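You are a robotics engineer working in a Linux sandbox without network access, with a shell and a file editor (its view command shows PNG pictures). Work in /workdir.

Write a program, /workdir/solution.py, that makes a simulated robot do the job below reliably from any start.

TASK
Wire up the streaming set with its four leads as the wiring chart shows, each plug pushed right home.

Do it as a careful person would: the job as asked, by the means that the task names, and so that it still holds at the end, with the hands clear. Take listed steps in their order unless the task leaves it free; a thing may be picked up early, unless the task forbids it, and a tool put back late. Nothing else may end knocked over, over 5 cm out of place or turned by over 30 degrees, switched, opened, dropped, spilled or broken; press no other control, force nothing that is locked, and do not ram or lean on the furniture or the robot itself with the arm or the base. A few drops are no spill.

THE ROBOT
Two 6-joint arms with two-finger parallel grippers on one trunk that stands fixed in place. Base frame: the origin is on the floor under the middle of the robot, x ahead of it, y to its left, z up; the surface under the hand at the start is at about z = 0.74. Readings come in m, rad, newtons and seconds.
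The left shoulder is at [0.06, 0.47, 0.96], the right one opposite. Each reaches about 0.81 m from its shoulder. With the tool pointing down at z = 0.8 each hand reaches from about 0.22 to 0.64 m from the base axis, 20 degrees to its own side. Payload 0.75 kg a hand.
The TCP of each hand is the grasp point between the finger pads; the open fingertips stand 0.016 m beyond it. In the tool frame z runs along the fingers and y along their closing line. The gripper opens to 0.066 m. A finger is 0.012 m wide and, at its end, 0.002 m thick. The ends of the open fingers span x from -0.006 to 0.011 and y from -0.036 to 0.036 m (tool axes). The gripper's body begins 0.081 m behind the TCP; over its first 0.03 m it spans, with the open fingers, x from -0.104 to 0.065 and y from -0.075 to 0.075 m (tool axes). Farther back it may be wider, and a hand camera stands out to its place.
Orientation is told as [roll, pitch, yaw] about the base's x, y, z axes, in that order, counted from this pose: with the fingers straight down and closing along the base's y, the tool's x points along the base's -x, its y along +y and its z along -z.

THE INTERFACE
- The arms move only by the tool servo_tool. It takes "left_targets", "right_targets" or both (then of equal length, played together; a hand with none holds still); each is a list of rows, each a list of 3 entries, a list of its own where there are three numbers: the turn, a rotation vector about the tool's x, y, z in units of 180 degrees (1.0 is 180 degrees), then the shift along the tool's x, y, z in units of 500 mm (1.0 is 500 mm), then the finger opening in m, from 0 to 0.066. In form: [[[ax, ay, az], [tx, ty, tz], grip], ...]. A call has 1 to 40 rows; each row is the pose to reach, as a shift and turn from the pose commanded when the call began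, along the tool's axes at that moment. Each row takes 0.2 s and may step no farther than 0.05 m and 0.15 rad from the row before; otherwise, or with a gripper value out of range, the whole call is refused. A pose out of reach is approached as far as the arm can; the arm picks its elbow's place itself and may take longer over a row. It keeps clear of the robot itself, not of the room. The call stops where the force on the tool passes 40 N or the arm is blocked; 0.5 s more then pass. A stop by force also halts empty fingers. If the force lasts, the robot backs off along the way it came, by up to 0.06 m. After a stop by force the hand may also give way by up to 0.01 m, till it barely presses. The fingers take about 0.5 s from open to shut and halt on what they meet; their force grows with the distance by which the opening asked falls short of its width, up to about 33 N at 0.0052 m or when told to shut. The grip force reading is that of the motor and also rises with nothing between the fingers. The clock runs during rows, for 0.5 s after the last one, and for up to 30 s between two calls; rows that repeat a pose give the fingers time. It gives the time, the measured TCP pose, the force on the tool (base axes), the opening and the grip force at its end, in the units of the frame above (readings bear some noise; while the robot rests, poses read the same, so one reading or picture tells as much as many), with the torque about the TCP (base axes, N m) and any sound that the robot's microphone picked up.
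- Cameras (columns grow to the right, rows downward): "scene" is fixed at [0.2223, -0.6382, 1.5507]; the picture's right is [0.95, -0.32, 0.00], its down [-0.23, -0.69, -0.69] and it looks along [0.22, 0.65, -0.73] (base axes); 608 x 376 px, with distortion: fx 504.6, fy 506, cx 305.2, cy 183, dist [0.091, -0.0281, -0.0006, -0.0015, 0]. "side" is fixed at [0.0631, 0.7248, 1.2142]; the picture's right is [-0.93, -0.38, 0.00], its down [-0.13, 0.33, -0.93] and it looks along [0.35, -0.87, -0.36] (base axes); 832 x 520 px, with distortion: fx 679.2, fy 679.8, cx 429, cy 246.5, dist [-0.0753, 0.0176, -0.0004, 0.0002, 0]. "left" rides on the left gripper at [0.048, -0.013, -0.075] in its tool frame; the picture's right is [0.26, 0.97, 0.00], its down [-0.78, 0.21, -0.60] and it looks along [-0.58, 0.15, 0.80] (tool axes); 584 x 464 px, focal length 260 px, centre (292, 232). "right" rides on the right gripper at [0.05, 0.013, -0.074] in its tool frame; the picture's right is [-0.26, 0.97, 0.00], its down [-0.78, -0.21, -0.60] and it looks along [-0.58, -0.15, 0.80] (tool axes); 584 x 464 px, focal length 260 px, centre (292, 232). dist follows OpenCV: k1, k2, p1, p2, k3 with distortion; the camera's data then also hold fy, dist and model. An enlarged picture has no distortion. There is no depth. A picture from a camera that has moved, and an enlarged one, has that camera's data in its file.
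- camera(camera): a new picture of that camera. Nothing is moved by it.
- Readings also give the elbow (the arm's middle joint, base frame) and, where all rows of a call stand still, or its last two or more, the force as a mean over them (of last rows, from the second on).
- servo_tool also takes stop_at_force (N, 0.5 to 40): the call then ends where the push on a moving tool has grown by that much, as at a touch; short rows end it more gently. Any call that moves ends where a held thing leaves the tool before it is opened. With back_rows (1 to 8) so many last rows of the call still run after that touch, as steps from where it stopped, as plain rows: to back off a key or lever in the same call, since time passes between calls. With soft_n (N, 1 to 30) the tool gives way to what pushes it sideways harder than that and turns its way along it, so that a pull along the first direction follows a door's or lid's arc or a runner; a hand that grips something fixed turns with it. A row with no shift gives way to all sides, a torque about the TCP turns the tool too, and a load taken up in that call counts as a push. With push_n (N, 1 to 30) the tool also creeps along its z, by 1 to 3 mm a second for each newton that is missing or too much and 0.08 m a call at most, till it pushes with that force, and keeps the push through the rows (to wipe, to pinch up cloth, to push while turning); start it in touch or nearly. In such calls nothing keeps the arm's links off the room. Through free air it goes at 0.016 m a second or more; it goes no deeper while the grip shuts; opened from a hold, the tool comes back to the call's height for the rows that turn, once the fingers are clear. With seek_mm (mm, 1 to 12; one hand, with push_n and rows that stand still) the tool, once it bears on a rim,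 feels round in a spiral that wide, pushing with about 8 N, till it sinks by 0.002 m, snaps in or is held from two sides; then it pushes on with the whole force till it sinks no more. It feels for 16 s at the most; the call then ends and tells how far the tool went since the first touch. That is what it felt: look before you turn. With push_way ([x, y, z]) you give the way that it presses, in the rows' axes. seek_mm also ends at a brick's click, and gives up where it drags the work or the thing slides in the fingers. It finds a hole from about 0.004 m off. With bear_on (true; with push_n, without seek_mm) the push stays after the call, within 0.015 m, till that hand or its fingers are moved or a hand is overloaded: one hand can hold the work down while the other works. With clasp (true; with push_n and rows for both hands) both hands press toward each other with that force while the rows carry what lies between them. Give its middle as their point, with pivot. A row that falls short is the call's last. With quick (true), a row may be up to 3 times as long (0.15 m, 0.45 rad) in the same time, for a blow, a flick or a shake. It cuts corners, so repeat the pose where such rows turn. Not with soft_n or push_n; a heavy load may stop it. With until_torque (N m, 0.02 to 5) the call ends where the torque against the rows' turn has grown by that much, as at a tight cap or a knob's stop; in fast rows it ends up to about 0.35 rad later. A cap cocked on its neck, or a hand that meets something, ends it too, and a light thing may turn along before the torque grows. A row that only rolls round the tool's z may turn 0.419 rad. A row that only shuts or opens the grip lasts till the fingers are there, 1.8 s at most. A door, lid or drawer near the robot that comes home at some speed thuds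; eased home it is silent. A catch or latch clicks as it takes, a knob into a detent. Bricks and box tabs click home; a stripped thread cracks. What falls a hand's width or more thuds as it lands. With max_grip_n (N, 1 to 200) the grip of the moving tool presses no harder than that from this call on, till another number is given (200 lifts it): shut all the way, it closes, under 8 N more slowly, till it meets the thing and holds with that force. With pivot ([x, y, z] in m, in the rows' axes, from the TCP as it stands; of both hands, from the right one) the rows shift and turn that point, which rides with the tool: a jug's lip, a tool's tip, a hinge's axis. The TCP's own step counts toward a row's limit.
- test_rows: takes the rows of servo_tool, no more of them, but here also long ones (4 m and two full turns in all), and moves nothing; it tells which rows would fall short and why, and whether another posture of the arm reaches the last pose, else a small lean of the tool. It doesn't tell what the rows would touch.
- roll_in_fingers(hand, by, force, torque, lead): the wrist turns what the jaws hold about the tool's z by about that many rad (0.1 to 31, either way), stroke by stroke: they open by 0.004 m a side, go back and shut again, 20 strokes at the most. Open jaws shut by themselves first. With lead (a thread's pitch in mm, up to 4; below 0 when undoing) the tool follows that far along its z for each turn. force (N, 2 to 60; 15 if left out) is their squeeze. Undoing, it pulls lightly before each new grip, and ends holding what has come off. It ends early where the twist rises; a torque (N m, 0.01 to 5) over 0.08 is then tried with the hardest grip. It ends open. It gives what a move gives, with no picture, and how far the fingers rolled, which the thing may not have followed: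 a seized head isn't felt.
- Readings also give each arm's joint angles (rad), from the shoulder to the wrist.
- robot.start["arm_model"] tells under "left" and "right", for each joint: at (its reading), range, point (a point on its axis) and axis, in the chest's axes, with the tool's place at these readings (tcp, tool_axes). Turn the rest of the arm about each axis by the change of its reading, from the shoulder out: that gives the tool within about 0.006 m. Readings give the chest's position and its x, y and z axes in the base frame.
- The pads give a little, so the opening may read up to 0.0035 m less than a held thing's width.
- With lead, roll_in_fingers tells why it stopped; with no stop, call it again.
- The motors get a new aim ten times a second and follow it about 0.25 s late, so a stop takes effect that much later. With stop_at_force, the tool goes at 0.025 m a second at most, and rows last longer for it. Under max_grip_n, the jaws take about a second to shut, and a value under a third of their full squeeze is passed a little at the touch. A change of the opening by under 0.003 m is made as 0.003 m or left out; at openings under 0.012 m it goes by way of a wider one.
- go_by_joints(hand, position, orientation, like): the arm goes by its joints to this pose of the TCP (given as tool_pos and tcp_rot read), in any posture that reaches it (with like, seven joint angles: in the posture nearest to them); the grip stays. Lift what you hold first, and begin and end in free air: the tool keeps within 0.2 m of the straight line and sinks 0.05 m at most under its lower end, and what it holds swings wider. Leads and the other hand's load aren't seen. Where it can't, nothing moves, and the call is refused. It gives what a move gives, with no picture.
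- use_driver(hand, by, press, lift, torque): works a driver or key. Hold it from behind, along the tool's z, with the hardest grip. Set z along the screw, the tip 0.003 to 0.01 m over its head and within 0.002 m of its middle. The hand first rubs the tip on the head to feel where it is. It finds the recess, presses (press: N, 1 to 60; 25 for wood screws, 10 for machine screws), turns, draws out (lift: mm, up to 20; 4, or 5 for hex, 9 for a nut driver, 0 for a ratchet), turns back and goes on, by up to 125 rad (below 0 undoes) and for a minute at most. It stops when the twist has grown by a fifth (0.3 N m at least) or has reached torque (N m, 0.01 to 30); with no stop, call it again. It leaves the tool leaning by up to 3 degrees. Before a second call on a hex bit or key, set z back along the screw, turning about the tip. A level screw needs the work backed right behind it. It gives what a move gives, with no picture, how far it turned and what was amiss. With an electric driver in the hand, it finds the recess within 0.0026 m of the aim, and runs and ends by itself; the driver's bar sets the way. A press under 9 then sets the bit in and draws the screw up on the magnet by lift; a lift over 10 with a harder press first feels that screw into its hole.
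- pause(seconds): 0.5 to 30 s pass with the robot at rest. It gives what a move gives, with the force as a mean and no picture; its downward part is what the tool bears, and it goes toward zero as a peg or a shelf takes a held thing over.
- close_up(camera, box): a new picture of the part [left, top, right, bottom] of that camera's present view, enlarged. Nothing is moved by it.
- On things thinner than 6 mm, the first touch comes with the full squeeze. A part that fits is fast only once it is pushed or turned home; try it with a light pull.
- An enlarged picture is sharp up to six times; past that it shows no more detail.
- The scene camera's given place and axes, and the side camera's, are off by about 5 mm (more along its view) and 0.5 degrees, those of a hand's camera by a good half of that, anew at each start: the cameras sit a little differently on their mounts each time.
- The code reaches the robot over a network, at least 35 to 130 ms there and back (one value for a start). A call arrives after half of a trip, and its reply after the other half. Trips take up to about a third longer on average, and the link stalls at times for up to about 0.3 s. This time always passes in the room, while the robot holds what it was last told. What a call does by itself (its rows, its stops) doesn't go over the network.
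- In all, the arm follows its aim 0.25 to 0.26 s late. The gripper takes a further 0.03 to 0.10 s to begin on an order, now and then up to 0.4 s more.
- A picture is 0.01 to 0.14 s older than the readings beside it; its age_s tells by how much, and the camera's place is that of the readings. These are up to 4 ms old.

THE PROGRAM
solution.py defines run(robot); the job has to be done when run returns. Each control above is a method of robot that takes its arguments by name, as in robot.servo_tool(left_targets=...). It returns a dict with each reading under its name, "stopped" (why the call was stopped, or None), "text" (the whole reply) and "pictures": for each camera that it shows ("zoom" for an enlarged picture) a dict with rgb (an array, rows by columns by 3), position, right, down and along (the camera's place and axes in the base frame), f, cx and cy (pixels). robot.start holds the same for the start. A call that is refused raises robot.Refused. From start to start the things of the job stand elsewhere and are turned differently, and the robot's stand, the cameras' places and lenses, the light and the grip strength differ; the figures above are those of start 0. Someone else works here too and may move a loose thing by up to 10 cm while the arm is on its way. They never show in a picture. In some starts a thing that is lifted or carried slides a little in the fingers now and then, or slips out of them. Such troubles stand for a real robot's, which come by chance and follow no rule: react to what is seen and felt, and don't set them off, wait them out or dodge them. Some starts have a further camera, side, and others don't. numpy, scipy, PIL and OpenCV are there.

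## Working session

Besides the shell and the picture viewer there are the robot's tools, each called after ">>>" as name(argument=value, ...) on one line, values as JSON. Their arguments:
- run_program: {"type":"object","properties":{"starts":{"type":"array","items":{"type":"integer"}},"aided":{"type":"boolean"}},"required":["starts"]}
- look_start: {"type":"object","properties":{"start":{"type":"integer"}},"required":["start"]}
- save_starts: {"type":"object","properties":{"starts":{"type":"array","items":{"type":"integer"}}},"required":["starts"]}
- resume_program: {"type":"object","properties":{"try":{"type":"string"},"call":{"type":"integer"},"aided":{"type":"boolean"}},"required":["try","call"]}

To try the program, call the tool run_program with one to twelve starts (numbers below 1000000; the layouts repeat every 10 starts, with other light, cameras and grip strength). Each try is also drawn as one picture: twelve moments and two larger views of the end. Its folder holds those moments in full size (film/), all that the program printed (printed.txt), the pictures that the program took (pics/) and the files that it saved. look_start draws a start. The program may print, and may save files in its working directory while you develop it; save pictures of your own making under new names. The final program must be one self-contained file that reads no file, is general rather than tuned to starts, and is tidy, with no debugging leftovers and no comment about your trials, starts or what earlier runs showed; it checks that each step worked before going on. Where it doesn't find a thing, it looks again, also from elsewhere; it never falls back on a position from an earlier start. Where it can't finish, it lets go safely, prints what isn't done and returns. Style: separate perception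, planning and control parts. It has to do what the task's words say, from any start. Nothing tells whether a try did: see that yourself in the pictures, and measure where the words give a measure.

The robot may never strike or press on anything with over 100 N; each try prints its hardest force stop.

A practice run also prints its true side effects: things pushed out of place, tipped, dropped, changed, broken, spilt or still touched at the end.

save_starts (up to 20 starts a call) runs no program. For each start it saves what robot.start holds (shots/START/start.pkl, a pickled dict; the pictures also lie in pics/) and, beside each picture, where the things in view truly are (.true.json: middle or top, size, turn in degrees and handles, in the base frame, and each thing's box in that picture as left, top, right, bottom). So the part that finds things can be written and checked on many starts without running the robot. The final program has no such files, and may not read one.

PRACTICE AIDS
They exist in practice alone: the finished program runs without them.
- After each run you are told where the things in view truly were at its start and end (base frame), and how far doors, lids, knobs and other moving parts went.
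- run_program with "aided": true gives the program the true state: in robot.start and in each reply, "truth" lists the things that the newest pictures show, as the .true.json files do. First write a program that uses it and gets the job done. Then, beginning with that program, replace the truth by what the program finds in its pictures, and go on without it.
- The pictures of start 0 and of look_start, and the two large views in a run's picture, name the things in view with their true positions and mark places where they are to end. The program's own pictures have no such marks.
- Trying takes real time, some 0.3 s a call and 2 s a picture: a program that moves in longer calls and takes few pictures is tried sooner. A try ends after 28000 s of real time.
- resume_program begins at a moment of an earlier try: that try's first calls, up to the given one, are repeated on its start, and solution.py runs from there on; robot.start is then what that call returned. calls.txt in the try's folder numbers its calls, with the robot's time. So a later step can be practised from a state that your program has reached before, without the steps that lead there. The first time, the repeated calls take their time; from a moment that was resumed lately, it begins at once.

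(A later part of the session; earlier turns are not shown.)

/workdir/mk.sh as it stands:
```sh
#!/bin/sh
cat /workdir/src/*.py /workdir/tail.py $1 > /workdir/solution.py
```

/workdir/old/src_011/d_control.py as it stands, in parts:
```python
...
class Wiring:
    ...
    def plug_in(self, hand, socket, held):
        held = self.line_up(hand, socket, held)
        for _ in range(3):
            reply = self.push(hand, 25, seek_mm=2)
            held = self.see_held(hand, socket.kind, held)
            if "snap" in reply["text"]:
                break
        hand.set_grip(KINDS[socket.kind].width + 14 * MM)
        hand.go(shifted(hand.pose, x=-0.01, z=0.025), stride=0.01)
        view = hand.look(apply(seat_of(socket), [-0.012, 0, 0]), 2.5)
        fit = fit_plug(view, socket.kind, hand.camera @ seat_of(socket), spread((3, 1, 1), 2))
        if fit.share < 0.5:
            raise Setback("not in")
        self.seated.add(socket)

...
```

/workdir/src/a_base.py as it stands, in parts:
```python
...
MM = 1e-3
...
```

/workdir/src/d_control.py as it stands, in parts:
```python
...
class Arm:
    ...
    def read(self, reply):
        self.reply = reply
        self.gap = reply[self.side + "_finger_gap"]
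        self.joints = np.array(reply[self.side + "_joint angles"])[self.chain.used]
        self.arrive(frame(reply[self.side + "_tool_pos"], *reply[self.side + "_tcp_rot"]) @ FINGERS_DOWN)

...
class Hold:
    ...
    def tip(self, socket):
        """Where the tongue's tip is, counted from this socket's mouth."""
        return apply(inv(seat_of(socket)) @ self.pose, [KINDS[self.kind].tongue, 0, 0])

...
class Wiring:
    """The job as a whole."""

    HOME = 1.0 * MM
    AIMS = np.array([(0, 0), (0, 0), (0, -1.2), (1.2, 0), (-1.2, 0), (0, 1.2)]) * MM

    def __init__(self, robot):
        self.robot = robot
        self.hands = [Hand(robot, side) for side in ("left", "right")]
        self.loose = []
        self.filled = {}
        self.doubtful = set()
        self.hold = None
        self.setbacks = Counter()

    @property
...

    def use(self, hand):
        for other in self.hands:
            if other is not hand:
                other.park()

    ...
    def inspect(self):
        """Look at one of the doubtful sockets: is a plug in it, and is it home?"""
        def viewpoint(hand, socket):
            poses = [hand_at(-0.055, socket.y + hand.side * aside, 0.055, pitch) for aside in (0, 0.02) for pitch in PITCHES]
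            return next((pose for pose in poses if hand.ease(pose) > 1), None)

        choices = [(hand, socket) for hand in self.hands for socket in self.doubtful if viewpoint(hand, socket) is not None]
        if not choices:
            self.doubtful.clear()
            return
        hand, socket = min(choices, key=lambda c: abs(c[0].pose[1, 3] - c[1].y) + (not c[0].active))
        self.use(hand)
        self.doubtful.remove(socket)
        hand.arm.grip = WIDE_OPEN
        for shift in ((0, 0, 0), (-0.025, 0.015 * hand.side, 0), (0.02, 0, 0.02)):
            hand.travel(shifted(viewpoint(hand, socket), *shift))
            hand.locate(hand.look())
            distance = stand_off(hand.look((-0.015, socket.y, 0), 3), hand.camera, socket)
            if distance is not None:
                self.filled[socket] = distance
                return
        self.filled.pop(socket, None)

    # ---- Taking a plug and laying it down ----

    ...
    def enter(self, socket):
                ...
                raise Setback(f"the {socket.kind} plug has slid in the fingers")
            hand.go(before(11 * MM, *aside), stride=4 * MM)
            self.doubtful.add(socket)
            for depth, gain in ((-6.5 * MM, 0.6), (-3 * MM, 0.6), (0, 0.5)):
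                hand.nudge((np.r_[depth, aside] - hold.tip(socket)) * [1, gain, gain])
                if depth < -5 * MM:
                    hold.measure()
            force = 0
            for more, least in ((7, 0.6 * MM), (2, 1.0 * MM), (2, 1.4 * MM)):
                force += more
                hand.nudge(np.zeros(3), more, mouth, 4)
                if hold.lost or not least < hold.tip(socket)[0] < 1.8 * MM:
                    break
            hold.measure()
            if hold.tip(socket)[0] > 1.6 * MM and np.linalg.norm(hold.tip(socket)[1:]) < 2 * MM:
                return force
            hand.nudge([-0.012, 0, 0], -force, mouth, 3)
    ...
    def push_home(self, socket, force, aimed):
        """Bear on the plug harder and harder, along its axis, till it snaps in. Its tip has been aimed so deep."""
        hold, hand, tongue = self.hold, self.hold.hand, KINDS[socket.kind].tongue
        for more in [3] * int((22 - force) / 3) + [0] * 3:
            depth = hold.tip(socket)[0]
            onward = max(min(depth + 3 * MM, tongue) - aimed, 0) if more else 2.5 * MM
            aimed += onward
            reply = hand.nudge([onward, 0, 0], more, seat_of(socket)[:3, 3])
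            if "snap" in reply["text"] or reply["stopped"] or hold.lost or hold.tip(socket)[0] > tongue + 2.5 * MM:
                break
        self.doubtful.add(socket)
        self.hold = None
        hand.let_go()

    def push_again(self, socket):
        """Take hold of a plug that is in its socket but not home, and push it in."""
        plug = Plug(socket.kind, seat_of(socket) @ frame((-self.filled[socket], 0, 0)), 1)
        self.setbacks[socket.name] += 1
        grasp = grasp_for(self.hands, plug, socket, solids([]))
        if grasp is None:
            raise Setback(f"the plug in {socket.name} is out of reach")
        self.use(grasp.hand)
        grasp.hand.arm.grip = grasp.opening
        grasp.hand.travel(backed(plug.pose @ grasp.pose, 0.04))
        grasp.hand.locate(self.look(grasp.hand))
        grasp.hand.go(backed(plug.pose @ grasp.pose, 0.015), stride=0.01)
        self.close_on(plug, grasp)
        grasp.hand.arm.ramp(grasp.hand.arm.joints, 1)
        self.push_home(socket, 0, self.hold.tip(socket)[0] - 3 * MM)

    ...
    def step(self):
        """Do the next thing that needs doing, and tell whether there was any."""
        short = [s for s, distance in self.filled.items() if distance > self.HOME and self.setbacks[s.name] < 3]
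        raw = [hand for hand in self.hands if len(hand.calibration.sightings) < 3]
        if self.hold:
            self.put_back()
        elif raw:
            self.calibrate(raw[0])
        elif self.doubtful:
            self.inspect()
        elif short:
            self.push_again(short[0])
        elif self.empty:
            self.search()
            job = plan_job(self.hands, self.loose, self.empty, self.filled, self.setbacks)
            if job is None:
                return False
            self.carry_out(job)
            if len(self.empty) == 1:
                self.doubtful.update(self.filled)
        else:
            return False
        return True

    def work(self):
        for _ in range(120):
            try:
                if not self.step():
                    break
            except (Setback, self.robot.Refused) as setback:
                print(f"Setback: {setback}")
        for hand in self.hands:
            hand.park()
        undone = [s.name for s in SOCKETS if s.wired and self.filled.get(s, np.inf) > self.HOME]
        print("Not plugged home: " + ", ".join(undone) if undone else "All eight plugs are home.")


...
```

>>> run_program(starts=[0])

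```text
start 0: the program ran to its end; ended at 352 s after 344 calls; force stops 0; side effects: none; picture: runs/017_start0/film.png
truly, at the start (base frame, m): video lead middle [0.271, 0.126, 0.743]; video plug middle [0.389, 0.165, 0.745], turned -85.0 degrees; video plug middle [0.394, 0.109, 0.745], turned -85.0 degrees; network lead middle [0.326, 0.031, 0.743]; network plug middle [0.452, 0.03, 0.746], turned -104.0 degrees; network plug middle [0.438, -0.025, 0.746], turned -104.0 degrees; sound lead middle [0.303, -0.119, 0.745]; sound plug middle [0.408, -0.071, 0.745], turned -84.0 degrees; sound plug middle [0.436, -0.112, 0.745], turned -79.0 degrees; usb lead middle [0.299, -0.157, 0.743]; usb plug middle [0.424, -0.178, 0.745], turned -108.0 degrees; usb plug middle [0.396, -0.226, 0.745], turned -110.0 degrees; game cartridge middle [0.325, 0.365, 0.748], turned -6.0 degrees; portable drive middle [0.455, 0.365, 0.748], turned 5.0 degrees; brown postal box right front ear middle [0.288, 0.469, 0.741], turned to -0.0 degrees (shut 90.0, open 0.0); brown postal box right side middle [0.378, 0.469, 0.741], turned to 0.0 degrees (shut 90.0, open 0.0)
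truly, at the end (base frame, m): video lead middle [0.363, 0.074, 0.765]; video plug middle [0.478, 0.135, 0.787], turned -90.0 degrees; video plug middle [0.479, 0.016, 0.787], turned -90.0 degrees; network lead middle [0.379, -0.038, 0.768]; network plug middle [0.483, 0.085, 0.787], turned -90.0 degrees; network plug middle [0.482, -0.16, 0.787], turned -90.0 degrees; sound lead middle [0.368, -0.148, 0.767]; sound plug middle [0.483, -0.062, 0.787], turned -90.0 degrees; sound plug middle [0.483, -0.238, 0.787], turned -91.0 degrees; usb lead middle [0.363, -0.155, 0.764]; usb plug middle [0.479, -0.1, 0.787], turned -90.0 degrees; usb plug middle [0.479, -0.2, 0.787], turned -90.0 degrees; game cartridge middle [0.325, 0.365, 0.748], turned -6.0 degrees; worn stick module middle [0.405, -0.39, 0.757], turned -90.0 degrees; portable drive middle [0.455, 0.365, 0.748], turned 5.0 degrees; brown postal box right front ear middle [0.288, 0.469, 0.741], turned to -0.0 degrees (shut 90.0, open 0.0)
truly, parts that move: brown postal box right front ear turns from 90 (shut) to 0 (open) degrees: -0 at the start, -0 to -0 on the way, -0 at the end; brown postal box right side turns from 90 (shut) to 0 (open) degrees: 0 at the start, 0 to 0 on the way, 0 at the end; brown postal box right back ear turns from 90 (shut) to 0 (open) degrees: 0 at the start, 0 to 0 on the way, 0 at the end
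All eight plugs are home.
```

View /workdir/runs/017_start0/film.png

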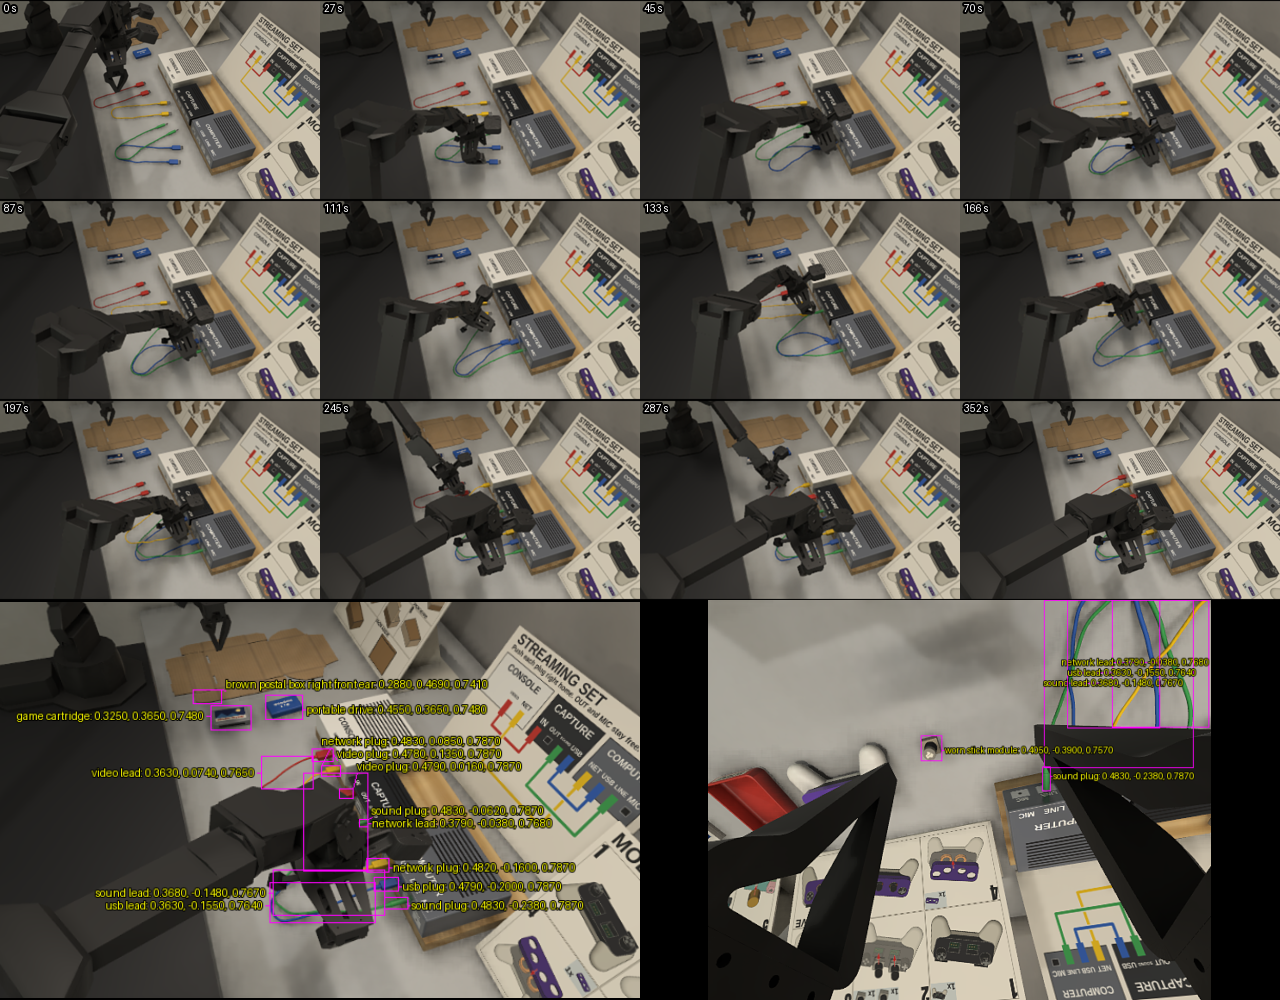

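```bash
cd /workdir && grep -v ' go ' runs/017_start0/notes.txt | cut -c1-200 | head -150
```

```text
[3 4s]   fingers 0.78 [-1.5  2.4  3.1 -0.1  0.3  0.4]
[3 4s]   locate True ('find', 0.97, 294) [ 6.6 26.2 -0.9  2.6  0.2 -3.1]
[5 7s]   locate True (0.99, 149) [ 0.5  1.3  0.8 -0.   0.   0. ]
[5 7s]   plugs v(-100,134,5|1.00) s(-61,-89,11|1.00) s(-88,-48,6|0.98) n(-44,54,-13|0.95) u(-70,-154,-19|0.94) n(-57,-1,-15|0.76)
[5 7s]   loose v(-100,134,5|1.00) s(-61,-89,11|1.00) s(-88,-48,6|0.98) n(-44,54,-13|0.95) u(-70,-154,-19|0.94) n(-57,-1,-15|0.76)
[7 9s]   locate True (1.0, 99) [-0.1  0.4  0.1  0.1  0.  -0. ]
[7 9s]   plugs s(-88,-49,6|1.00) v(-105,189,5|1.00) v(-100,133,5|0.99) s(-61,-90,10|0.98) n(-57,-2,-14|0.92)
[7 9s]   loose s(-88,-49,6|1.00) v(-105,189,5|1.00) v(-100,133,5|0.99) s(-61,-90,10|0.98) n(-57,-2,-14|0.92) n(-44,54,-13|0.86) u(-70,-154,-19|0.85)
[9 12s]   locate True (0.99, 165) [ 0.2 -0.6 -0.2 -0.1 -0.   0. ]
[9 12s]   plugs v(-105,190,5|1.00) v(-100,134,5|1.00) n(-43,54,-13|1.00)
[9 12s]   loose v(-105,190,5|1.00) v(-100,134,5|1.00) n(-43,54,-13|1.00) s(-88,-49,6|0.90) s(-61,-90,10|0.88) n(-57,-2,-14|0.83) u(-70,-154,-19|0.76)
[12 17s]   fingers 0.81 [ 6.5  1.9  4.4 -0.2  0.4 -0.1]
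[12 17s]   locate True ('find', 0.98, 340) [ 8.5 20.   0.4 -1.   0.6 -1.8]
[14 20s]   locate True (0.99, 182) [-1.3 -0.3 -1.  -0.2  0.3  0.3]
[14 20s]   plugs n(-43,55,-14|1.00) s(-88,-48,6|1.00) u(-69,-155,-18|1.00) s(-60,-89,11|0.98) n(-56,-0,-14|0.88)
[14 20s]   loose n(-43,55,-14|1.00) s(-88,-48,6|1.00) u(-69,-155,-18|1.00) s(-60,-89,11|0.98) v(-105,190,5|0.90) v(-100,134,5|0.90) n(-56,-0,-14|0.88)
[16 22s]   locate True (1.0, 201) [ 0.4 -0.4 -0.5 -0.   0.1  0.1]
[16 22s]   plugs u(-69,-154,-18|1.00) s(-61,-88,11|1.00) s(-88,-47,6|0.98)
[16 22s]   loose u(-69,-154,-18|1.00) s(-61,-88,11|1.00) s(-88,-47,6|0.98) n(-43,55,-14|0.90) v(-105,190,5|0.81) v(-100,134,5|0.81) n(-56,-0,-14|0.79)
[18 25s]   locate True (1.0, 163) [ 0.3  0.8  0.1  0.   0.  -0. ]
[18 25s]   plugs u(-69,-155,-18|1.00) u(-98,-203,-19|0.96) s(-61,-89,11|0.95)
[18 25s]   loose u(-69,-155,-18|1.00) u(-98,-203,-19|0.96) s(-61,-89,11|0.95) s(-88,-47,6|0.88) n(-43,55,-14|0.81) v(-105,190,5|0.73) v(-100,134,5|0.73) n(-56,-0,-14|0.71)
[18 25s] JOB ('computer USB', 'right', array([-22.3, -27. ]), 30, 'u(-98,-203,-19|0.96)') cpu 0.4
[20 27s]   locate True (1.0, 91) [-0.2  0.2  0.1 -0.   0.1  0.1]
[20 27s]   plugs u(-97,-203,-20|1.00) s(-60,-88,11|0.98)
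[20 27s]   loose u(-97,-203,-20|1.00) s(-60,-88,11|0.98) u(-69,-155,-18|0.90) s(-88,-47,6|0.79) n(-43,55,-14|0.73) v(-105,190,5|0.66) v(-100,134,5|0.66) n(-56,-0,-14|0.64)
[25 32s]   grip 0.0 0.0148 33.2 [-103.2 -200.4  -29.3    0.2  -27.3  -20. ]
[26 34s]  ENTER computer USB
[27 34s]   held 0.96 [-1.5  0.2  0.6 -0.2  0.3 -0. ] in set [ -92.6 -204.7  -11.4   -0.1    0.7  -19.8]
[29 36s]   locate True (0.98, 43) [ 0.2 -0.4  0.1 -0.   0.  -0.1]
[30 36s]   held 0.98 [ 0.2 -0.1 -0.2 -0.  -0.1 -0.1] in set [ -28.2 -175.6   -1.7   -0.5    0.2    0.1]
[32 39s]   nudge [ 5.9 -0.4  0.1] 0 tip [-5.9  0.9  0.2] [ 0.2  0.  -0. ] F [-4.5, -3.3, 1.4]
[33 39s]   held 1.0 [ 0.2 -0.1 -0.2 -0.1 -0.  -0.1] in set [ -13.9 -175.1    0.3    0.     0.    -0.1]
[34 40s]   nudge [ 2.6 -0.5 -0.2] 0 tip [-3.4  0.  -0.1] [ 0.   0.1 -0.1] F [-4.3, -3.1, 0.8]
[35 42s]   nudge [ 3.4 -0.   0. ] 0 tip [-0.7  0.4 -0.2] [ 0.   0.1 -0.2] F [-5.3, -3.3, 0.5]
[36 43s]   nudge [0. 0. 0.] 7 tip [ 1.7 -0.2  0. ] [ 0.2 -0.2  0. ] F [-7.5, -0.6, -2.5]
[37 45s]   nudge [0. 0. 0.] 2 tip [ 2.1 -0.3 -0. ] [ 0.4 -0.3 -0.3] F [-7.7, 0.2, -2.6]
[38 45s]   held 1.0 [-0.1  0.  -0.1  0.   0.6  0. ] in set [  -6.1 -176.    -0.1    0.4    0.3   -0.3]
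[38 45s]  PUSH computer USB (9, 0.0)
[39 46s]   nudge [5.2 0.  0. ] 3 tip [ 3.8 -0.5 -0.1] [0.3 0.5 0.3] F [-15.9, -4.4, -2.5]
[40 47s]    >> ['heard: snap']
[40 47s]   nudge [1.6 0.  0. ] 3 tip [ 8.5 -0.8  0.1] [0.4 0.4 0.3] F [-15.1, -2.1, -6.4]
[42 50s]   grip 0.0268 0.0269 0.0 [ -20.2 -176.6   12.5    1.1  -28.1   -0.4]
[45 53s]   locate True (0.97, 141) [ 0.  -0.  -0.2 -0.  -0.1 -0. ]
[46 53s]  STANDOFF computer USB -0.7 0.88 [ 0.7 -0.3 -0.3  0.7  0.4  0. ]
[46 53s] JOB ('computer LINE', 'right', array([-21.3, -27. ]), 24, 's(-60,-88,11|0.98)') cpu 0.1
[48 55s]   locate True (1.0, 104) [ 0.1  0.   0.2  0.   0.1 -0. ]
[48 55s]   plugs u(-68,-153,-26|1.00) s(-61,-88,12|0.98) s(-89,-47,6|0.97)
[48 55s]   loose u(-68,-153,-26|1.00) s(-61,-88,12|0.98) s(-89,-47,6|0.97) n(-43,55,-14|0.66) v(-105,190,5|0.59) v(-100,134,5|0.59) n(-56,-0,-14|0.57)
[53 60s]   grip 0.0 0.0087 33.3 [-66.4 -88.8 -29.3   0.2 -27.   11.4]
[54 61s]  ENTER computer LINE
[55 61s]   held 0.85 [-1.6  0.1  1.2 -1.1  1.3 -0.1] in set [-56.1 -86.5 -12.4  -1.3   1.6  12.2]
[57 65s]   locate True (1.0, 23) [-0.1 -0.1 -0.  -0.  -0.   0. ]
[58 65s]   held 0.85 [ 0.1 -0.  -0.  -0.8  0.  -0. ] in set [ -33.8 -214.4   -0.5   -0.6   -0.2   -0.2]
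[60 68s]   nudge [ 5.5 -0.9 -0.3] 0 tip [-6.3  1.1  0.2] [ 0.5  0.1 -0. ] F [-3.9, -3.1, 0.3]
[61 68s]   held 0.9 [ 0.6 -0.1 -0.3  0.  -0.5 -0.1] in set [ -18.8 -212.7   -0.     0.5   -0.4   -0.1]
[62 69s]   nudge [ 2.2 -0.8 -0. ] 0 tip [-3.8 -0.1  0.3] [ 0.5 -0.4 -0.1] F [-4.6, -1.8, 1.5]
[63 70s]   nudge [ 3.8  0.  -0.2] 0 tip [-0.2  1.4  0.5] [ 0.7 -0.4 -0. ] F [-5.0, -2.3, 2.2]
[64 72s]   nudge [0. 0. 0.] 7 tip [0.8 1.1 1. ] [ 0.5 -0.5 -0.1] F [-10.0, -1.4, 0.4]
[65 73s]   nudge [0. 0. 0.] 2 tip [ 1.7 -0.   0.8] [ 0.3 -0.4  0.3] F [-9.8, -1.6, -1.4]
[66 75s]   nudge [0. 0. 0.] 2 tip [ 4.5 -0.6  2.2] [ 0.4 -0.8  0.2] F [-7.4, -0.7, -2.8]
[67 75s]   held 0.89 [-0.3  0.  -1.7 -0.8  5.4 -0. ] in set [  -9.2 -214.4    0.3   -0.4    4.6    0.2]
[67 75s]  PUSH computer LINE (11, 0.0)
[68 76s]   nudge [7.4 0.  0. ] 3 tip [ 7.  -0.4  0.8] [-0.5  5.   0.3] F [-21.9, -5.9, 3.0]
[69 77s]   nudge [2.6 0.  0. ] 3 tip [ 8.8 -0.6  0.5] [-0.4  5.2  0.4] F [-25.6, -6.2, 2.9]
[70 78s]   nudge [1.8 0.  0. ] 3 tip [12.2 -0.8  1.1] [-0.3  5.1  0.2] F [-25.6, -6.6, 0.5]
[71 80s]   nudge [2.5 0.  0. ] 0 tip [14.5 -0.7  1.5] [-0.2  5.1  0.4] F [-24.6, -6.1, 0.0]
[72 81s]   nudge [2.5 0.  0. ] 0 tip [18.  -0.7  1.9] [-0.1  5.   0.2] F [-25.6, -7.0, 0.5]
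[74 83s]   grip 0.0207 0.0207 0.1 [ -15.4 -215.5   16.1    2.7  -28.4   -1. ]
[77 85s]   locate True (0.99, 122) [ 0.1 -0.2 -0.   0.  -0.1 -0. ]
[78 85s]  STANDOFF computer LINE 7.7 0.88 [-7.7  0.1 -0.5  0.6 -7.  -0.3]
[78 85s] PUSH AGAIN computer LINE
[80 87s]   locate True (0.97, 88) [ 0.   0.2  0.1  0.  -0.  -0. ]
[83 91s]   grip 0.0 0.0087 33.1 [ -28.9 -213.5   11.7    0.1  -26.7   -0.2]
[84 92s]  PUSH computer LINE (0, np.float64(0.0034546660758731926))
[85 93s]   nudge [6. 0. 0.] 3 tip [ 7.7 -0.1  0.5] [ 0.1  0.8 -0.7] F [-9.0, -4.7, 0.3]
[86 94s]   nudge [1.3 0.  0. ] 3 tip [ 8.9 -0.1  0.7] [-0.   1.  -0.5] F [-14.2, -5.1, 0.1]
[87 96s]   nudge [1.2 0.  0. ] 3 tip [10.3 -0.5  1. ] [-0.   0.9 -0.5] F [-17.3, -3.6, 0.5]
[88 97s]   nudge [1.4 0.  0. ] 3 tip [12.5 -0.4  2.4] [ 0.2  0.6 -0.3] F [-16.6, -4.8, -3.9]
[89 98s]   nudge [0.3 0.  0. ] 3 tip [12.9 -0.5  2.5] [ 0.2  0.6 -0.4] F [-20.3, -4.3, -1.0]
[90 99s]   nudge [0. 0. 0.] 3 tip [13.7 -0.5  2.9] [ 0.1  0.4 -0.3] F [-24.3, -6.4, -3.8]
[91 100s]   nudge [0. 0. 0.] 3 tip [16.5 -0.6  4.4] [ 0.4 -0.  -0.4] F [-21.7, -4.0, -3.7]
[93 102s]   grip 0.0207 0.0207 0.1 [ -19.2 -214.9   16.1    0.2  -26.8   -0.2]
[96 105s]   locate True (0.99, 114) [ 0.  -0.  -0.3 -0.  -0.   0. ]
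[97 105s]  STANDOFF computer LINE 1.0 0.87 [-1.   0.  -0.5  0.5  1.8 -0.4]
[97 105s] JOB ('capture SOUND', 'right', array([-21.3, -27. ]), 24, 's(-89,-47,6|0.97)') cpu 0.0
[99 107s]   locate True (1.0, 135) [-0.1  0.1  0.4  0.   0.1 -0. ]
[99 107s]   plugs s(-85,-47,37|0.94)
[99 107s]   loose s(-85,-47,37|0.94) n(-43,55,-14|0.59) v(-105,190,5|0.53) v(-100,134,5|0.53) n(-56,-0,-14|0.52)
[105 113s]   grip 0.0 0.0083 33.2 [-90.4 -50.3 -29.3   0.3 -27.2  36.1]
[106 115s]  ENTER capture SOUND
[107 115s]   held 1.0 [-1.  -0.1  0.5 -0.9  1.1 -0.9] in set [-82.7 -44.8 -12.2  -0.8   0.7  35.8]
[109 118s]   locate True (1.0, 23) [-0.2  0.1 -0.  -0.   0.1  0. ]
[110 118s]   held 0.97 [-0.1  0.   0.  -0.1 -0.   0.1] in set [-32.3 -37.7   0.7  -0.1  -0.1  -0.1]
[112 121s]   nudge [ 6.6 -0.5  0. ] 0 tip [-6.1  0.1  0.2] [-0.1  0.1  0. ] F [-3.5, -5.3, 1.0]
[113 121s]   held 0.91 [-0.3  0.   0.1  0.6  0.4  0.1] in set [-20.  -37.6   0.    0.4   0.5   0.1]
[114 122s]   nudge [ 3.4 -0.2  0.1] 0 tip [-3.   0.8 -0.3] [0.5 0.5 0.2] F [-4.6, -5.5, 1.7]
[115 124s]   nudge [ 3.  -0.4  0.1] 0 tip [ 0.1  0.4 -0.7] [0.4 0.5 0.2] F [-4.6, -5.4, 0.6]
[116 125s]   nudge [0. 0. 0.] 7 tip [ 3.4 -0.4 -0.4] [0.7 0.6 0.6] F [-6.2, -0.2, -2.1]
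[117 125s]   held 0.94 [-0.1  0.  -0.  -0.1 -0.2  0.1] in set [-10.1 -38.3  -0.2   0.5   0.4   0.6]
[117 125s]  PUSH capture SOUND (7, 0.0)
[118 126s]   nudge [6.5 0.  0. ] 3 tip [ 8.6 -0.6  0. ] [0.5 0.2 0.6] F [-15.6, -7.5, -1.4]
[119 128s]    >> ['heard: snap']
[119 128s]   nudge [5.1 0.  0. ] 3 tip [13.9 -0.5  0.3] [0.4 0.4 0.5] F [-17.7, -8.4, -1.7]
[121 130s]   grip 0.0203 0.0202 0.1 [-19.2 -38.9  11.6   1.5 -27.7   0.2]
[124 133s]   locate True (0.99, 202) [ 0.3 -0.  -0.2 -0.  -0.1 -0. ]
[125 133s]  STANDOFF capture SOUND -0.5 0.95 [ 0.5 -0.  -0.4  0.   2.3  0.1]
[127 135s]   locate True (1.0, 170) [-0.8 -0.2  0.1 -0.   0.  -0.1]
[127 135s]   plugs v(-100,134,5|1.00) v(-105,191,5|0.98) n(-57,-0,-13|0.94) u(-17,-140,-50|0.85)
[127 135s]   loose v(-100,134,5|1.00) v(-105,191,5|0.98) n(-57,-0,-13|0.94) u(-17,-140,-50|0.85) n(-43,55,-14|0.53)
[127 135s] JOB (('MOVE', array([ -60. , -130. ,  -42.1,    0. ,    0. ,    0. ])), 'right', array([-25.3, -40. ]), 30, 'u(-17,-140,-50|0.85)') cpu 0.2
[129 138s]   locate True (0.98, 99) [ 0.4 -0.1  0.2  0.  -0.  -0. ]
[129 138s]   plugs u(-17,-141,-51|1.00)
[129 138s]   loose u(-17,-141,-51|1.00) v(-100,134,5|0.90) v(-105,191,5|0.88) n(-57,-0,-13|0.84) n(-43,55,-14|0.48)
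[135 144s]   grip 0.0 0.0148 32.8 [ -24.3 -132.3  -31.3    0.3  -40.1  -51.3]
[140 153s]   grip 0.0268 0.0269 0.0 [ -85.9 -129.3  -29.1    0.7  -40.4    0. ]
[141 155s] JOB ('capture USB', 'right', array([-22.3, -27. ]), 30, 'u(-75,-130,0|0.60)') cpu 0.0
[143 157s]   locate True (1.0, 100) [-0.   0.  -0.1  0.   0.1  0. ]
[143 157s]   plugs u(-73,-128,-2|1.00) n(-56,1,-15|0.98)
[143 157s]   loose u(-73,-128,-2|1.00) n(-56,1,-15|0.98) v(-100,134,5|0.81) v(-105,191,5|0.80) n(-43,55,-14|0.43)
[148 162s]   grip 0.0 0.0148 33.1 [ -79.1 -127.7  -29.6    0.1  -27.5   -1.6]
[149 163s]  ENTER capture USB
[150 163s]   held 0.97 [-1.7  0.1  0.3 -0.1  0.5  0.1] in set [ -66.3 -128.6  -11.9   -0.     0.2   -2. ]
[152 166s]   locate True (0.9, 54) [-0.  -0.2  0.1 -0.   0.   0. ]
[153 166s]   held 0.99 [ 0.1 -0.1 -0.1 -0.  -0.1 -0.1] in set [-27.7 -77.   -1.5   0.1   0.4  -0.2]
[155 169s]   nudge [ 6.5 -0.1  0.5] 0 tip [-6.9  1.1 -0.2] [-0.2 -0.2  0.2] F [-3.5, -5.1, 1.6]
[156 169s]   held 1.0 [ 0.5 -0.1 -0.3 -0.  -0.3  0. ] in set [-14.7 -74.8  -0.6  -0.3  -0.6   0.2]
[157 170s]   nudge [ 3.4 -0.7  0.3] 0 tip [-3.2  0.2  0.2] [-0.2 -0.5  0.3] F [-3.6, -4.3, 1.6]
[158 171s]   nudge [ 3.2 -0.1 -0.1] 0 tip [-0.4  0.7 -0.3] [-0.2 -0.5  0.3] F [-4.8, -6.0, 0.7]
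[159 173s]   nudge [0. 0. 0.] 7 tip [ 2.1 -0.1 -0.4] [-0.  -0.4  0.5] F [-7.2, -0.2, -1.0]
[160 173s]   held 0.99 [ 0.  0. -0.  0. -0.  0.] in set [ -5.9 -75.8  -0.5  -0.1  -0.5   0.5]
[160 173s]  PUSH capture USB (7, 0.0)
[161 174s]   nudge [5.4 0.  0. ] 3 tip [ 3.9 -0.4 -0.7] [-0.1 -0.2  0.6] F [-17.0, -8.8, -0.3]
[162 175s]   nudge [1.5 0.  0. ] 3 tip [ 5.  -0.5 -0.6] [-0.2 -0.2  0.5] F [-21.5, -9.9, -0.5]
[163 176s]    >> ['heard: snap']
[163 176s]   nudge [1.1 0.  0. ] 3 tip [ 9.  -1.  -0.5] [-0.2 -0.5  0.7] F [-20.9, -6.9, -3.4]
[165 179s]   grip 0.0268 0.0269 0.2 [-21.8 -76.2  11.4  -0.3 -27.7   1. ]
[168 182s]   locate True (0.98, 133) [ 0.1  0.   0.   0.  -0.1  0. ]
[169 182s]  STANDOFF capture USB -0.3 0.86 [ 0.3 -0.2 -0.  -0.4 -0.3  0.2]
[169 182s] JOB ('computer NET', 'right', array([-21.3, -27. ]), 29, 'n(-56,1,-15|0.98)') cpu 0.0
[171 184s]   locate True (1.0, 77) [-0.4  0.2  0.2 -0.   0.1  0.1]
[171 184s]   plugs n(-56,-1,-14|0.98) n(-43,54,-14|0.82)
[171 184s]   loose n(-56,-1,-14|0.98) n(-43,54,-14|0.82) v(-100,134,5|0.73) v(-105,191,5|0.72)
[176 189s]   grip 0.0 0.0139 32.7 [-63.2   2.  -30.2   0.6 -27.  -14.2]
[177 190s]  ENTER computer NET
[178 190s]   held 0.96 [-1.9  0.3  1.1  0.7 -1.5  0.9] in set [-54.1  -2.  -13.1   0.3  -1.3 -12.6]
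[180 194s]   locate True (0.97, 31) [ 0.5 -0.1  0.2 -0.   0.  -0. ]
[181 194s]   held 0.97 [ 0.2 -0.1 -0.1  0.2 -0.2 -0.2] in set [ -33.  -135.3    3.1    0.3   -0.3   -0.4]
[183 197s]   nudge [ 4.9 -0.  -0.2] 0 tip [-6.5  1.1 -0. ] [ 0.3  0.  -0.2] F [-4.9, -3.8, 1.0]
[184 197s]   held 0.98 [-0.  -0.   0.   0.   0.1 -0.1] in set [ -20.  -134.9   -0.2    0.3    0.1   -0.3]
```

```bash
cd /workdir && grep -v ' go ' runs/017_start0/notes.txt | cut -c1-170 | tail -n +151 | grep -v -e 'loose' -e 'plugs' -e locate
```

```text
[185 198s]   nudge [ 3.5 -0.6  0.1] 0 tip [-3.4  0.7 -0.3] [ 0.3  0.1 -0.2] F [-4.8, -3.6, 1.3]
[186 199s]   nudge [ 3.4 -0.3  0.2] 0 tip [ 0.1  0.4 -0.5] [ 0.2  0.2 -0.3] F [-3.7, -3.8, 1.5]
[187 201s]   nudge [0. 0. 0.] 7 tip [ 3.6 -0.5  0.5] [0.4 0.1 0.2] F [-6.7, -2.3, -2.1]
[188 201s]   held 0.96 [-0.2  0.   0.1 -0.2  0.2 -0.1] in set [  -9.7 -136.6    0.5    0.1    0.3    0.1]
[188 201s]  PUSH computer NET (7, 0.0)
[189 202s]   nudge [6.8 0.  0. ] 3 tip [ 8.4 -0.5  0.4] [0.2 0.5 0.2] F [-13.1, -5.3, -2.8]
[190 203s]   nudge [4.6 0.  0. ] 3 tip [10.4 -0.3  0.3] [-0.   0.5  0.1] F [-21.4, -6.8, -0.9]
[191 204s]    >> ['heard: snap']
[191 204s]   nudge [2. 0. 0.] 3 tip [14.5 -0.2  0.4] [0.2 0.5 0.2] F [-18.4, -4.0, -1.7]
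[193 206s]   grip 0.0258 0.0258 0.0 [ -18.1 -135.9   10.3   -0.1  -25.2   -0.2]
[197 209s]  STANDOFF computer NET -0.6 0.9 [ 0.6  0.1 -0.3  0.3  0.8 -0.1]
[197 209s] JOB ('console NET', 'left', array([-21.3, -27. ]), 29, 'n(-43,54,-14|0.82)') cpu 0.0
[205 221s]   grip 0.0 0.0138 32.8 [-46.5  48.1 -29.5  -0.2 -26.8  26.4]
[206 223s]  ENTER console NET
[207 223s]   held 0.94 [-0.4  0.   1.2  0.4 -0.1  0.6] in set [-37.8  53.7 -15.5   0.7  -0.1  26.2]
[210 226s]   held 0.96 [ 0.2 -0.1 -0.1  0.   0.   0. ] in set [-32.2 109.3   5.   -0.6   0.1   0.1]
[212 228s]   nudge [5.7 0.9 0.1] 0 tip [-6.6  0.4 -0.6] [ 0.2 -0.1  0.1] F [-4.9, 4.8, 2.0]
[213 228s]   held 0.93 [-0.2 -0.1  0.1 -0.4  0.2  0. ] in set [-20.3 109.3  -0.8  -0.2   0.    0.1]
[214 230s]   nudge [ 3.8 -0.2  0.5] 0 tip [-3.4 -0.3 -0.2] [-0.3 -0.  -0.1] F [-5.2, 6.0, 1.4]
[215 231s]   nudge [3.4 0.2 0.1] 0 tip [ 0.2 -0.3  0.1] [-0.3 -0.  -0.1] F [-5.8, 5.8, 1.9]
[216 232s]   nudge [0. 0. 0.] 7 tip [3.7 0.8 0.4] [-0.3  0.  -0.2] F [-7.4, 1.9, -2.3]
[217 232s]   held 0.99 [-0.6 -0.1  0.2  0.8  1.   0.1] in set [-10.4 109.9   0.2   0.5   1.   -0.2]
[217 232s]  PUSH console NET (7, 0.0)
[218 234s]   nudge [6.1 0.  0. ] 3 tip [7.6 0.5 0.3] [ 0.7  1.  -0.4] F [-13.2, 6.0, -3.7]
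[219 235s]   nudge [4.5 0.  0. ] 3 tip [9.3 0.9 0.2] [ 0.8  1.1 -0.3] F [-18.0, 7.2, -1.1]
[220 236s]    >> ['heard: snap']
[220 236s]   nudge [1.7 0.  0. ] 3 tip [13.9  0.8  0.1] [ 0.5  0.9 -0.2] F [-19.5, 4.7, -3.7]
[222 238s]   grip 0.0258 0.0258 0.1 [-19.5 109.8  10.9  -0.8 -27.   -0.2]
[226 241s]  STANDOFF console NET -0.3 0.99 [ 0.3  0.2 -0.1 -0.3  0.4 -0.1]
[226 241s] JOB ('capture IN', 'left', array([-23.3, -27. ]), 34, 'v(-100,134,5|0.66)') cpu 0.0
[233 248s]   grip 0.0 0.0189 33.0 [-105.9  132.1  -28.4   -0.3  -27.4    5.4]
[234 249s]  ENTER capture IN
[235 249s]   held 0.94 [-2.  -0.4  1.2  0.5 -0.5 -1.1] in set [-93.7 133.3 -10.7  -0.1  -1.1   4. ]
[238 252s]   held 0.94 [ 0.1 -0.   0.  -0.2 -0.5 -0. ] in set [-27.4  42.8  -2.4   0.2  -0.1   0.3]
[240 255s]   nudge [ 6.   0.7 -0.2] 0 tip [-6.7 -0.9  0.7] [0.  0.  0.2] F [-7.3, 8.4, 1.3]
[241 255s]   held 0.89 [ 0.2  0.2 -0.2  0.2 -0.   0.4] in set [-13.9  39.    0.3   0.2  -0.1   0.5]
[242 256s]   nudge [ 3.4  0.5 -0.2] 0 tip [-2.4 -0.6  0.3] [0.2 0.  0.5] F [-6.3, 8.5, 1.4]
[243 258s]   nudge [ 2.4  0.3 -0.2] 0 tip [-1.  -0.6  0.1] [0.2 0.  0.5] F [-7.0, 8.0, 1.5]
[244 259s]   nudge [0. 0. 0.] 7 tip [ 0.2 -0.8 -0.1] [0.3 0.1 0.1] F [-14.1, 9.8, 1.1]
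[245 259s]   held 0.91 [-0.1  0.   0.1 -0.   0.1  0.2] in set [-7.7 39.4 -0.4  0.2  0.2  0.4]
[246 261s]   nudge [-12.   0.   0.] -7 tip [-5.5  3.7 -5.9] [0.3 0.5 0.8] F [4.3, -6.4, -1.2]
[249 262s]   held 0.94 [-0.1  0.   0.1 -0.1 -0.2  0. ] in set [-26.9  39.7  -1.8   0.3  -0.   -0.1]
[251 265s]   nudge [ 4.9  0.8 -1.5] 0 tip [-7.3  0.3  0.8] [-0.5  0.  -0.2] F [-6.4, 8.6, 1.2]
[252 265s]   held 0.89 [ 0.4  0.1 -0.3  0.  -0.2  0.2] in set [-14.   40.6   0.   -0.4  -0.2   0. ]
[253 266s]   nudge [ 3.5 -0.3 -0. ] 0 tip [-3.3  0.6  0.5] [-0.5 -0.2  0. ] F [-5.7, 8.1, 1.2]
[254 267s]   nudge [ 3.3 -0.3 -0.2] 0 tip [-1.3  0.   0.2] [-0.5 -0.1  0. ] F [-6.9, 8.6, 1.5]
[255 269s]   nudge [0. 0. 0.] 7 tip [1.1 0.3 0.1] [-0.4 -0.2  0. ] F [-10.9, 5.1, -2.2]
[256 270s]   nudge [0. 0. 0.] 2 tip [ 1.8  0.1 -0.1] [-0.4 -0.3 -0.3] F [-10.4, 0.2, -0.1]
[257 272s]   nudge [0. 0. 0.] 2 tip [2.7 0.2 0.1] [-0.3 -0.4 -0.3] F [-13.7, 5.8, -1.9]
[258 272s]   held 0.92 [-0.1 -0.1 -0.   0.   0.6 -0. ] in set [-4.7 40.3 -0.5 -0.2  0.2 -0.3]
[258 272s]  PUSH capture IN (11, 0.0)
[259 273s]   nudge [5.8 0.  0. ] 3 tip [ 4.1  0.1 -0.2] [ 0.   0.3 -0.4] F [-25.0, 15.0, -0.5]
[260 274s]    >> ['heard: snap']
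[260 274s]   nudge [1.3 0.  0. ] 3 tip [ 8.5  0.5 -0.4] [-0.4  0.2 -0.4] F [-24.5, 11.3, -3.1]
[262 277s]   grip 0.0309 0.0308 0.1 [-21.7  39.6  10.5  -1.1 -26.3   0.6]
[266 279s]  STANDOFF capture IN -0.4 0.96 [ 0.4  0.2 -0.2 -0.5  0.6 -0.1]
[266 279s] JOB ('console VIDEO', 'left', array([-23.3, -27. ]), 34, 'v(-105,191,4|0.98)') cpu 0.0
[273 287s]   grip 0.0 0.0189 32.8 [-108.1  187.5  -29.3    0.1  -27.    33.9]
[274 288s]  ENTER console VIDEO
[275 288s]   held 0.98 [-1.8  0.2  1.2  0.2 -0.2  1. ] in set [-96.6 195.4 -10.3   0.3  -0.3  34.8]
[278 292s]   held 0.98 [-0.   0.1  0.  -0.1  0.   0.1] in set [-27.9 160.5  -2.7   0.5   0.8   0.1]
[280 295s]   nudge [ 5.3  0.9 -1. ] 0 tip [-6.6 -0.3  0.4] [-0.5 -0.2 -0.2] F [-5.2, 3.6, 2.4]
[281 295s]   held 0.98 [-0.2 -0.1  0.1  0.1  0.3  0.1] in set [-14.1 158.7   0.1  -0.4   0.2  -0.1]
[282 296s]   nudge [ 3.6  0.2 -0. ] 0 tip [-2.8 -0.9  0.3] [-0.6  0.2 -0.1] F [-5.0, 5.5, 1.1]
[283 297s]   nudge [ 2.8  0.4 -0.1] 0 tip [-1.4 -0.4  0.2] [-0.5  0.2 -0.3] F [-4.5, 4.3, 1.3]
[284 299s]   nudge [0. 0. 0.] 7 tip [0.8 0.  0. ] [-0.1  0.1 -0.4] F [-10.4, 3.4, -1.1]
[285 300s]   nudge [0. 0. 0.] 2 tip [ 1.  -0.1 -0. ] [-0.3  0.1 -0.3] F [-11.8, 4.9, -1.1]
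[286 300s]   held 0.97 [-0.  -0.1 -0.1  0.   0.3 -0.1] in set [ -6.1 159.1  -0.4  -0.2   0.4  -0.4]
[287 302s]   nudge [-12.   0.   0.] -9 tip [-5.9  1.7 -3.2] [-0.1  0.1  0.1] F [4.4, -3.4, -2.0]
[290 303s]   held 0.97 [ 0.5 -0.   0.2 -0.2 -2.8 -0.5] in set [-26.9 159.4   0.1  -0.2  -2.7  -0.4]
[292 306s]   nudge [ 5.7  0.5 -0.8] 0 tip [-6.3  0.4 -0.3] [-0.1 -0.1 -0. ] F [-6.5, 4.8, 0.4]
[293 306s]   held 0.91 [-0.1 -0.   0.  -0.1  0.1  0. ] in set [-13.6 159.3  -0.3  -0.2  -0.1  -0. ]
[294 307s]   nudge [ 3.1 -0.2  0.2] 0 tip [-2.7 -0.3  0.1] [-0.2 -0.1 -0.1] F [-4.9, 4.5, 0.5]
[295 308s]   nudge [ 2.7  0.1 -0.1] 0 tip [-0.7 -0.5 -0.2] [-0.2  0.  -0.1] F [-6.3, 5.9, 2.8]
[296 310s]   nudge [0. 0. 0.] 7 tip [ 1.6  0.6 -0. ] [ 0.2 -0.2 -0.3] F [-8.1, 3.3, -2.0]
[297 311s]   nudge [0. 0. 0.] 2 tip [ 2.3  0.6 -0.2] [-0.2 -0.1 -0.2] F [-8.9, 1.6, -2.7]
[298 311s]   held 0.94 [-0.1 -0.1  0.1 -0.   0.  -0.1] in set [ -5.1 159.3  -0.6  -0.2  -0.2  -0.3]
[298 311s]  PUSH console VIDEO (9, 0.0)
[299 313s]   nudge [5.4 0.  0. ] 3 tip [ 4.2  0.4 -0.4] [ 0.1  0.  -0.6] F [-20.0, 7.0, -0.2]
[300 314s]    >> ['heard: snap']
[300 314s]   nudge [1.9 0.  0. ] 3 tip [ 8.2  0.5 -0.1] [-0.3 -0.2 -0.3] F [-20.3, 6.7, -3.3]
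[302 316s]   grip 0.0309 0.0308 0.1 [-22.1 160.   11.3  -0.3 -24.6  -0.5]
[306 319s]  STANDOFF console VIDEO -0.4 0.91 [ 0.4  0.2 -0.3 -0.1  0.4 -0.1]
[309 320s]  STANDOFF console NET -0.3 1.0 [ 0.3  0.2 -0.2 -0.2  0.6  0.1]
[312 322s]  STANDOFF capture IN -0.3 0.97 [ 0.3  0.2 -0.2 -0.4  0.7  0. ]
[315 324s]  STANDOFF capture SOUND -0.7 0.99 [ 0.7  0.  -0.5  0.6  1.7  0.5]
[319 330s]  STANDOFF computer LINE 1.1 0.94 [-1.1  0.  -0.5  0.5  1.2 -0.5]
[322 331s]  STANDOFF computer USB -0.3 0.89 [ 0.3 -0.2 -0.3  0.4  0.   0. ]
[325 333s]  STANDOFF computer NET -0.6 0.92 [ 0.6  0.1 -0.2  0.3  0.5 -0.1]
[328 334s]  STANDOFF capture USB -0.3 0.87 [ 0.3 -0.2 -0.1 -0.1 -0.5  0.1]
[328 334s] PUSH AGAIN computer LINE
[333 340s]   grip 0.0 0.0087 32.9 [ -21.7 -213.8   12.7    0.2  -27.    -0.5]
[334 341s]  PUSH computer LINE (0, np.float64(0.009519264485919568))
[335 342s]   nudge [4.1 0.  0. ] 3 tip [12.6  0.  -0.4] [ 0.4  0.6 -0.2] F [-8.8, -3.7, 1.0]
[336 343s]   nudge [0. 0. 0.] 3 tip [12.8 -0.  -0.3] [ 0.4  0.6 -0.3] F [-11.3, -3.5, -1.3]
[337 344s]    >> ['heard: snap']
[337 344s]   nudge [0. 0. 0.] 3 tip [13.7 -0.3  0.2] [ 0.5  0.5 -0.4] F [-11.1, -1.2, -3.0]
[339 347s]   grip 0.0207 0.0207 0.0 [ -21.1 -213.5   12.7    0.8  -26.5   -0.9]
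[343 349s]  STANDOFF computer LINE -0.4 0.88 [ 0.4  0.1 -0.5  0.3  1.6 -0.8]
[344 352s] real 656 cpu 12
```

```bash
cd /workdir && python - <<'EOF'
import re
p='src/d_control.py';s=open(p).read()
s=s.replace("""    HOME = 1.0 * MM
""","")
s=s.replace("""        self.doubtful = set()
        self.hold = None
""","""        self.doubtful = set()
        self.snapped = set()
        self.hold = None
""")
s=s.replace("""    def use(self, hand):
""","""    def is_home(self, socket):
        return self.filled.get(socket, np.inf) < (1.2 * MM if socket in self.snapped else 0.1 * MM)

    def use(self, hand):
""")
s=s.replace("""        self.filled.pop(socket, None)
""","""        self.filled.pop(socket, None)
        self.snapped.discard(socket)
""")
s=s.replace("""((7, 0.6 * MM), (2, 1.0 * MM), (2, 1.4 * MM))""","""((7, 0.1 * MM), (2, 0.6 * MM), (2, 0.9 * MM), (2, 1.2 * MM))""")
s=s.replace("""            if "snap" in reply["text"] or reply["stopped"] or hold.lost or hold.tip(socket)[0] > tongue + 2.5 * MM:
                break
""","""            if "snap" in reply["text"]:
                self.snapped.add(socket)
                break
            if reply["stopped"] or hold.lost or hold.tip(socket)[0] > tongue + 2.5 * MM:
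                break
""")
s=s.replace("""[s for s, distance in self.filled.items() if distance > self.HOME and self.setbacks[s.name] < 3]""","""[s for s in self.filled if not self.is_home(s) and self.setbacks[s.name] < 4]""")
s=s.replace("""s.wired and self.filled.get(s, np.inf) > self.HOME]""","""s.wired and not self.is_home(s)]""")
s=s.replace("""        self.setbacks[socket.name] += 1
""","""        self.setbacks[socket.name] += 1
        self.snapped.discard(socket)
""")
open(p,'w').write(s)
EOF
./mk.sh && python -c "import solution"
cat > brief.sh <<'EOF'
#!/bin/sh
# one line per event of note
grep -E 'JOB|STANDOFF|PRINT|PUT BACK|PUSH AGAIN|>>|Trace|Error|real |nudge \[-1|locate False' runs/$1*/notes.txt | sed -e 's/array(//g; s/np.float64//g' | cut -c1-${2:-130}
EOF
chmod +x brief.sh
```

```text
(no output)
```

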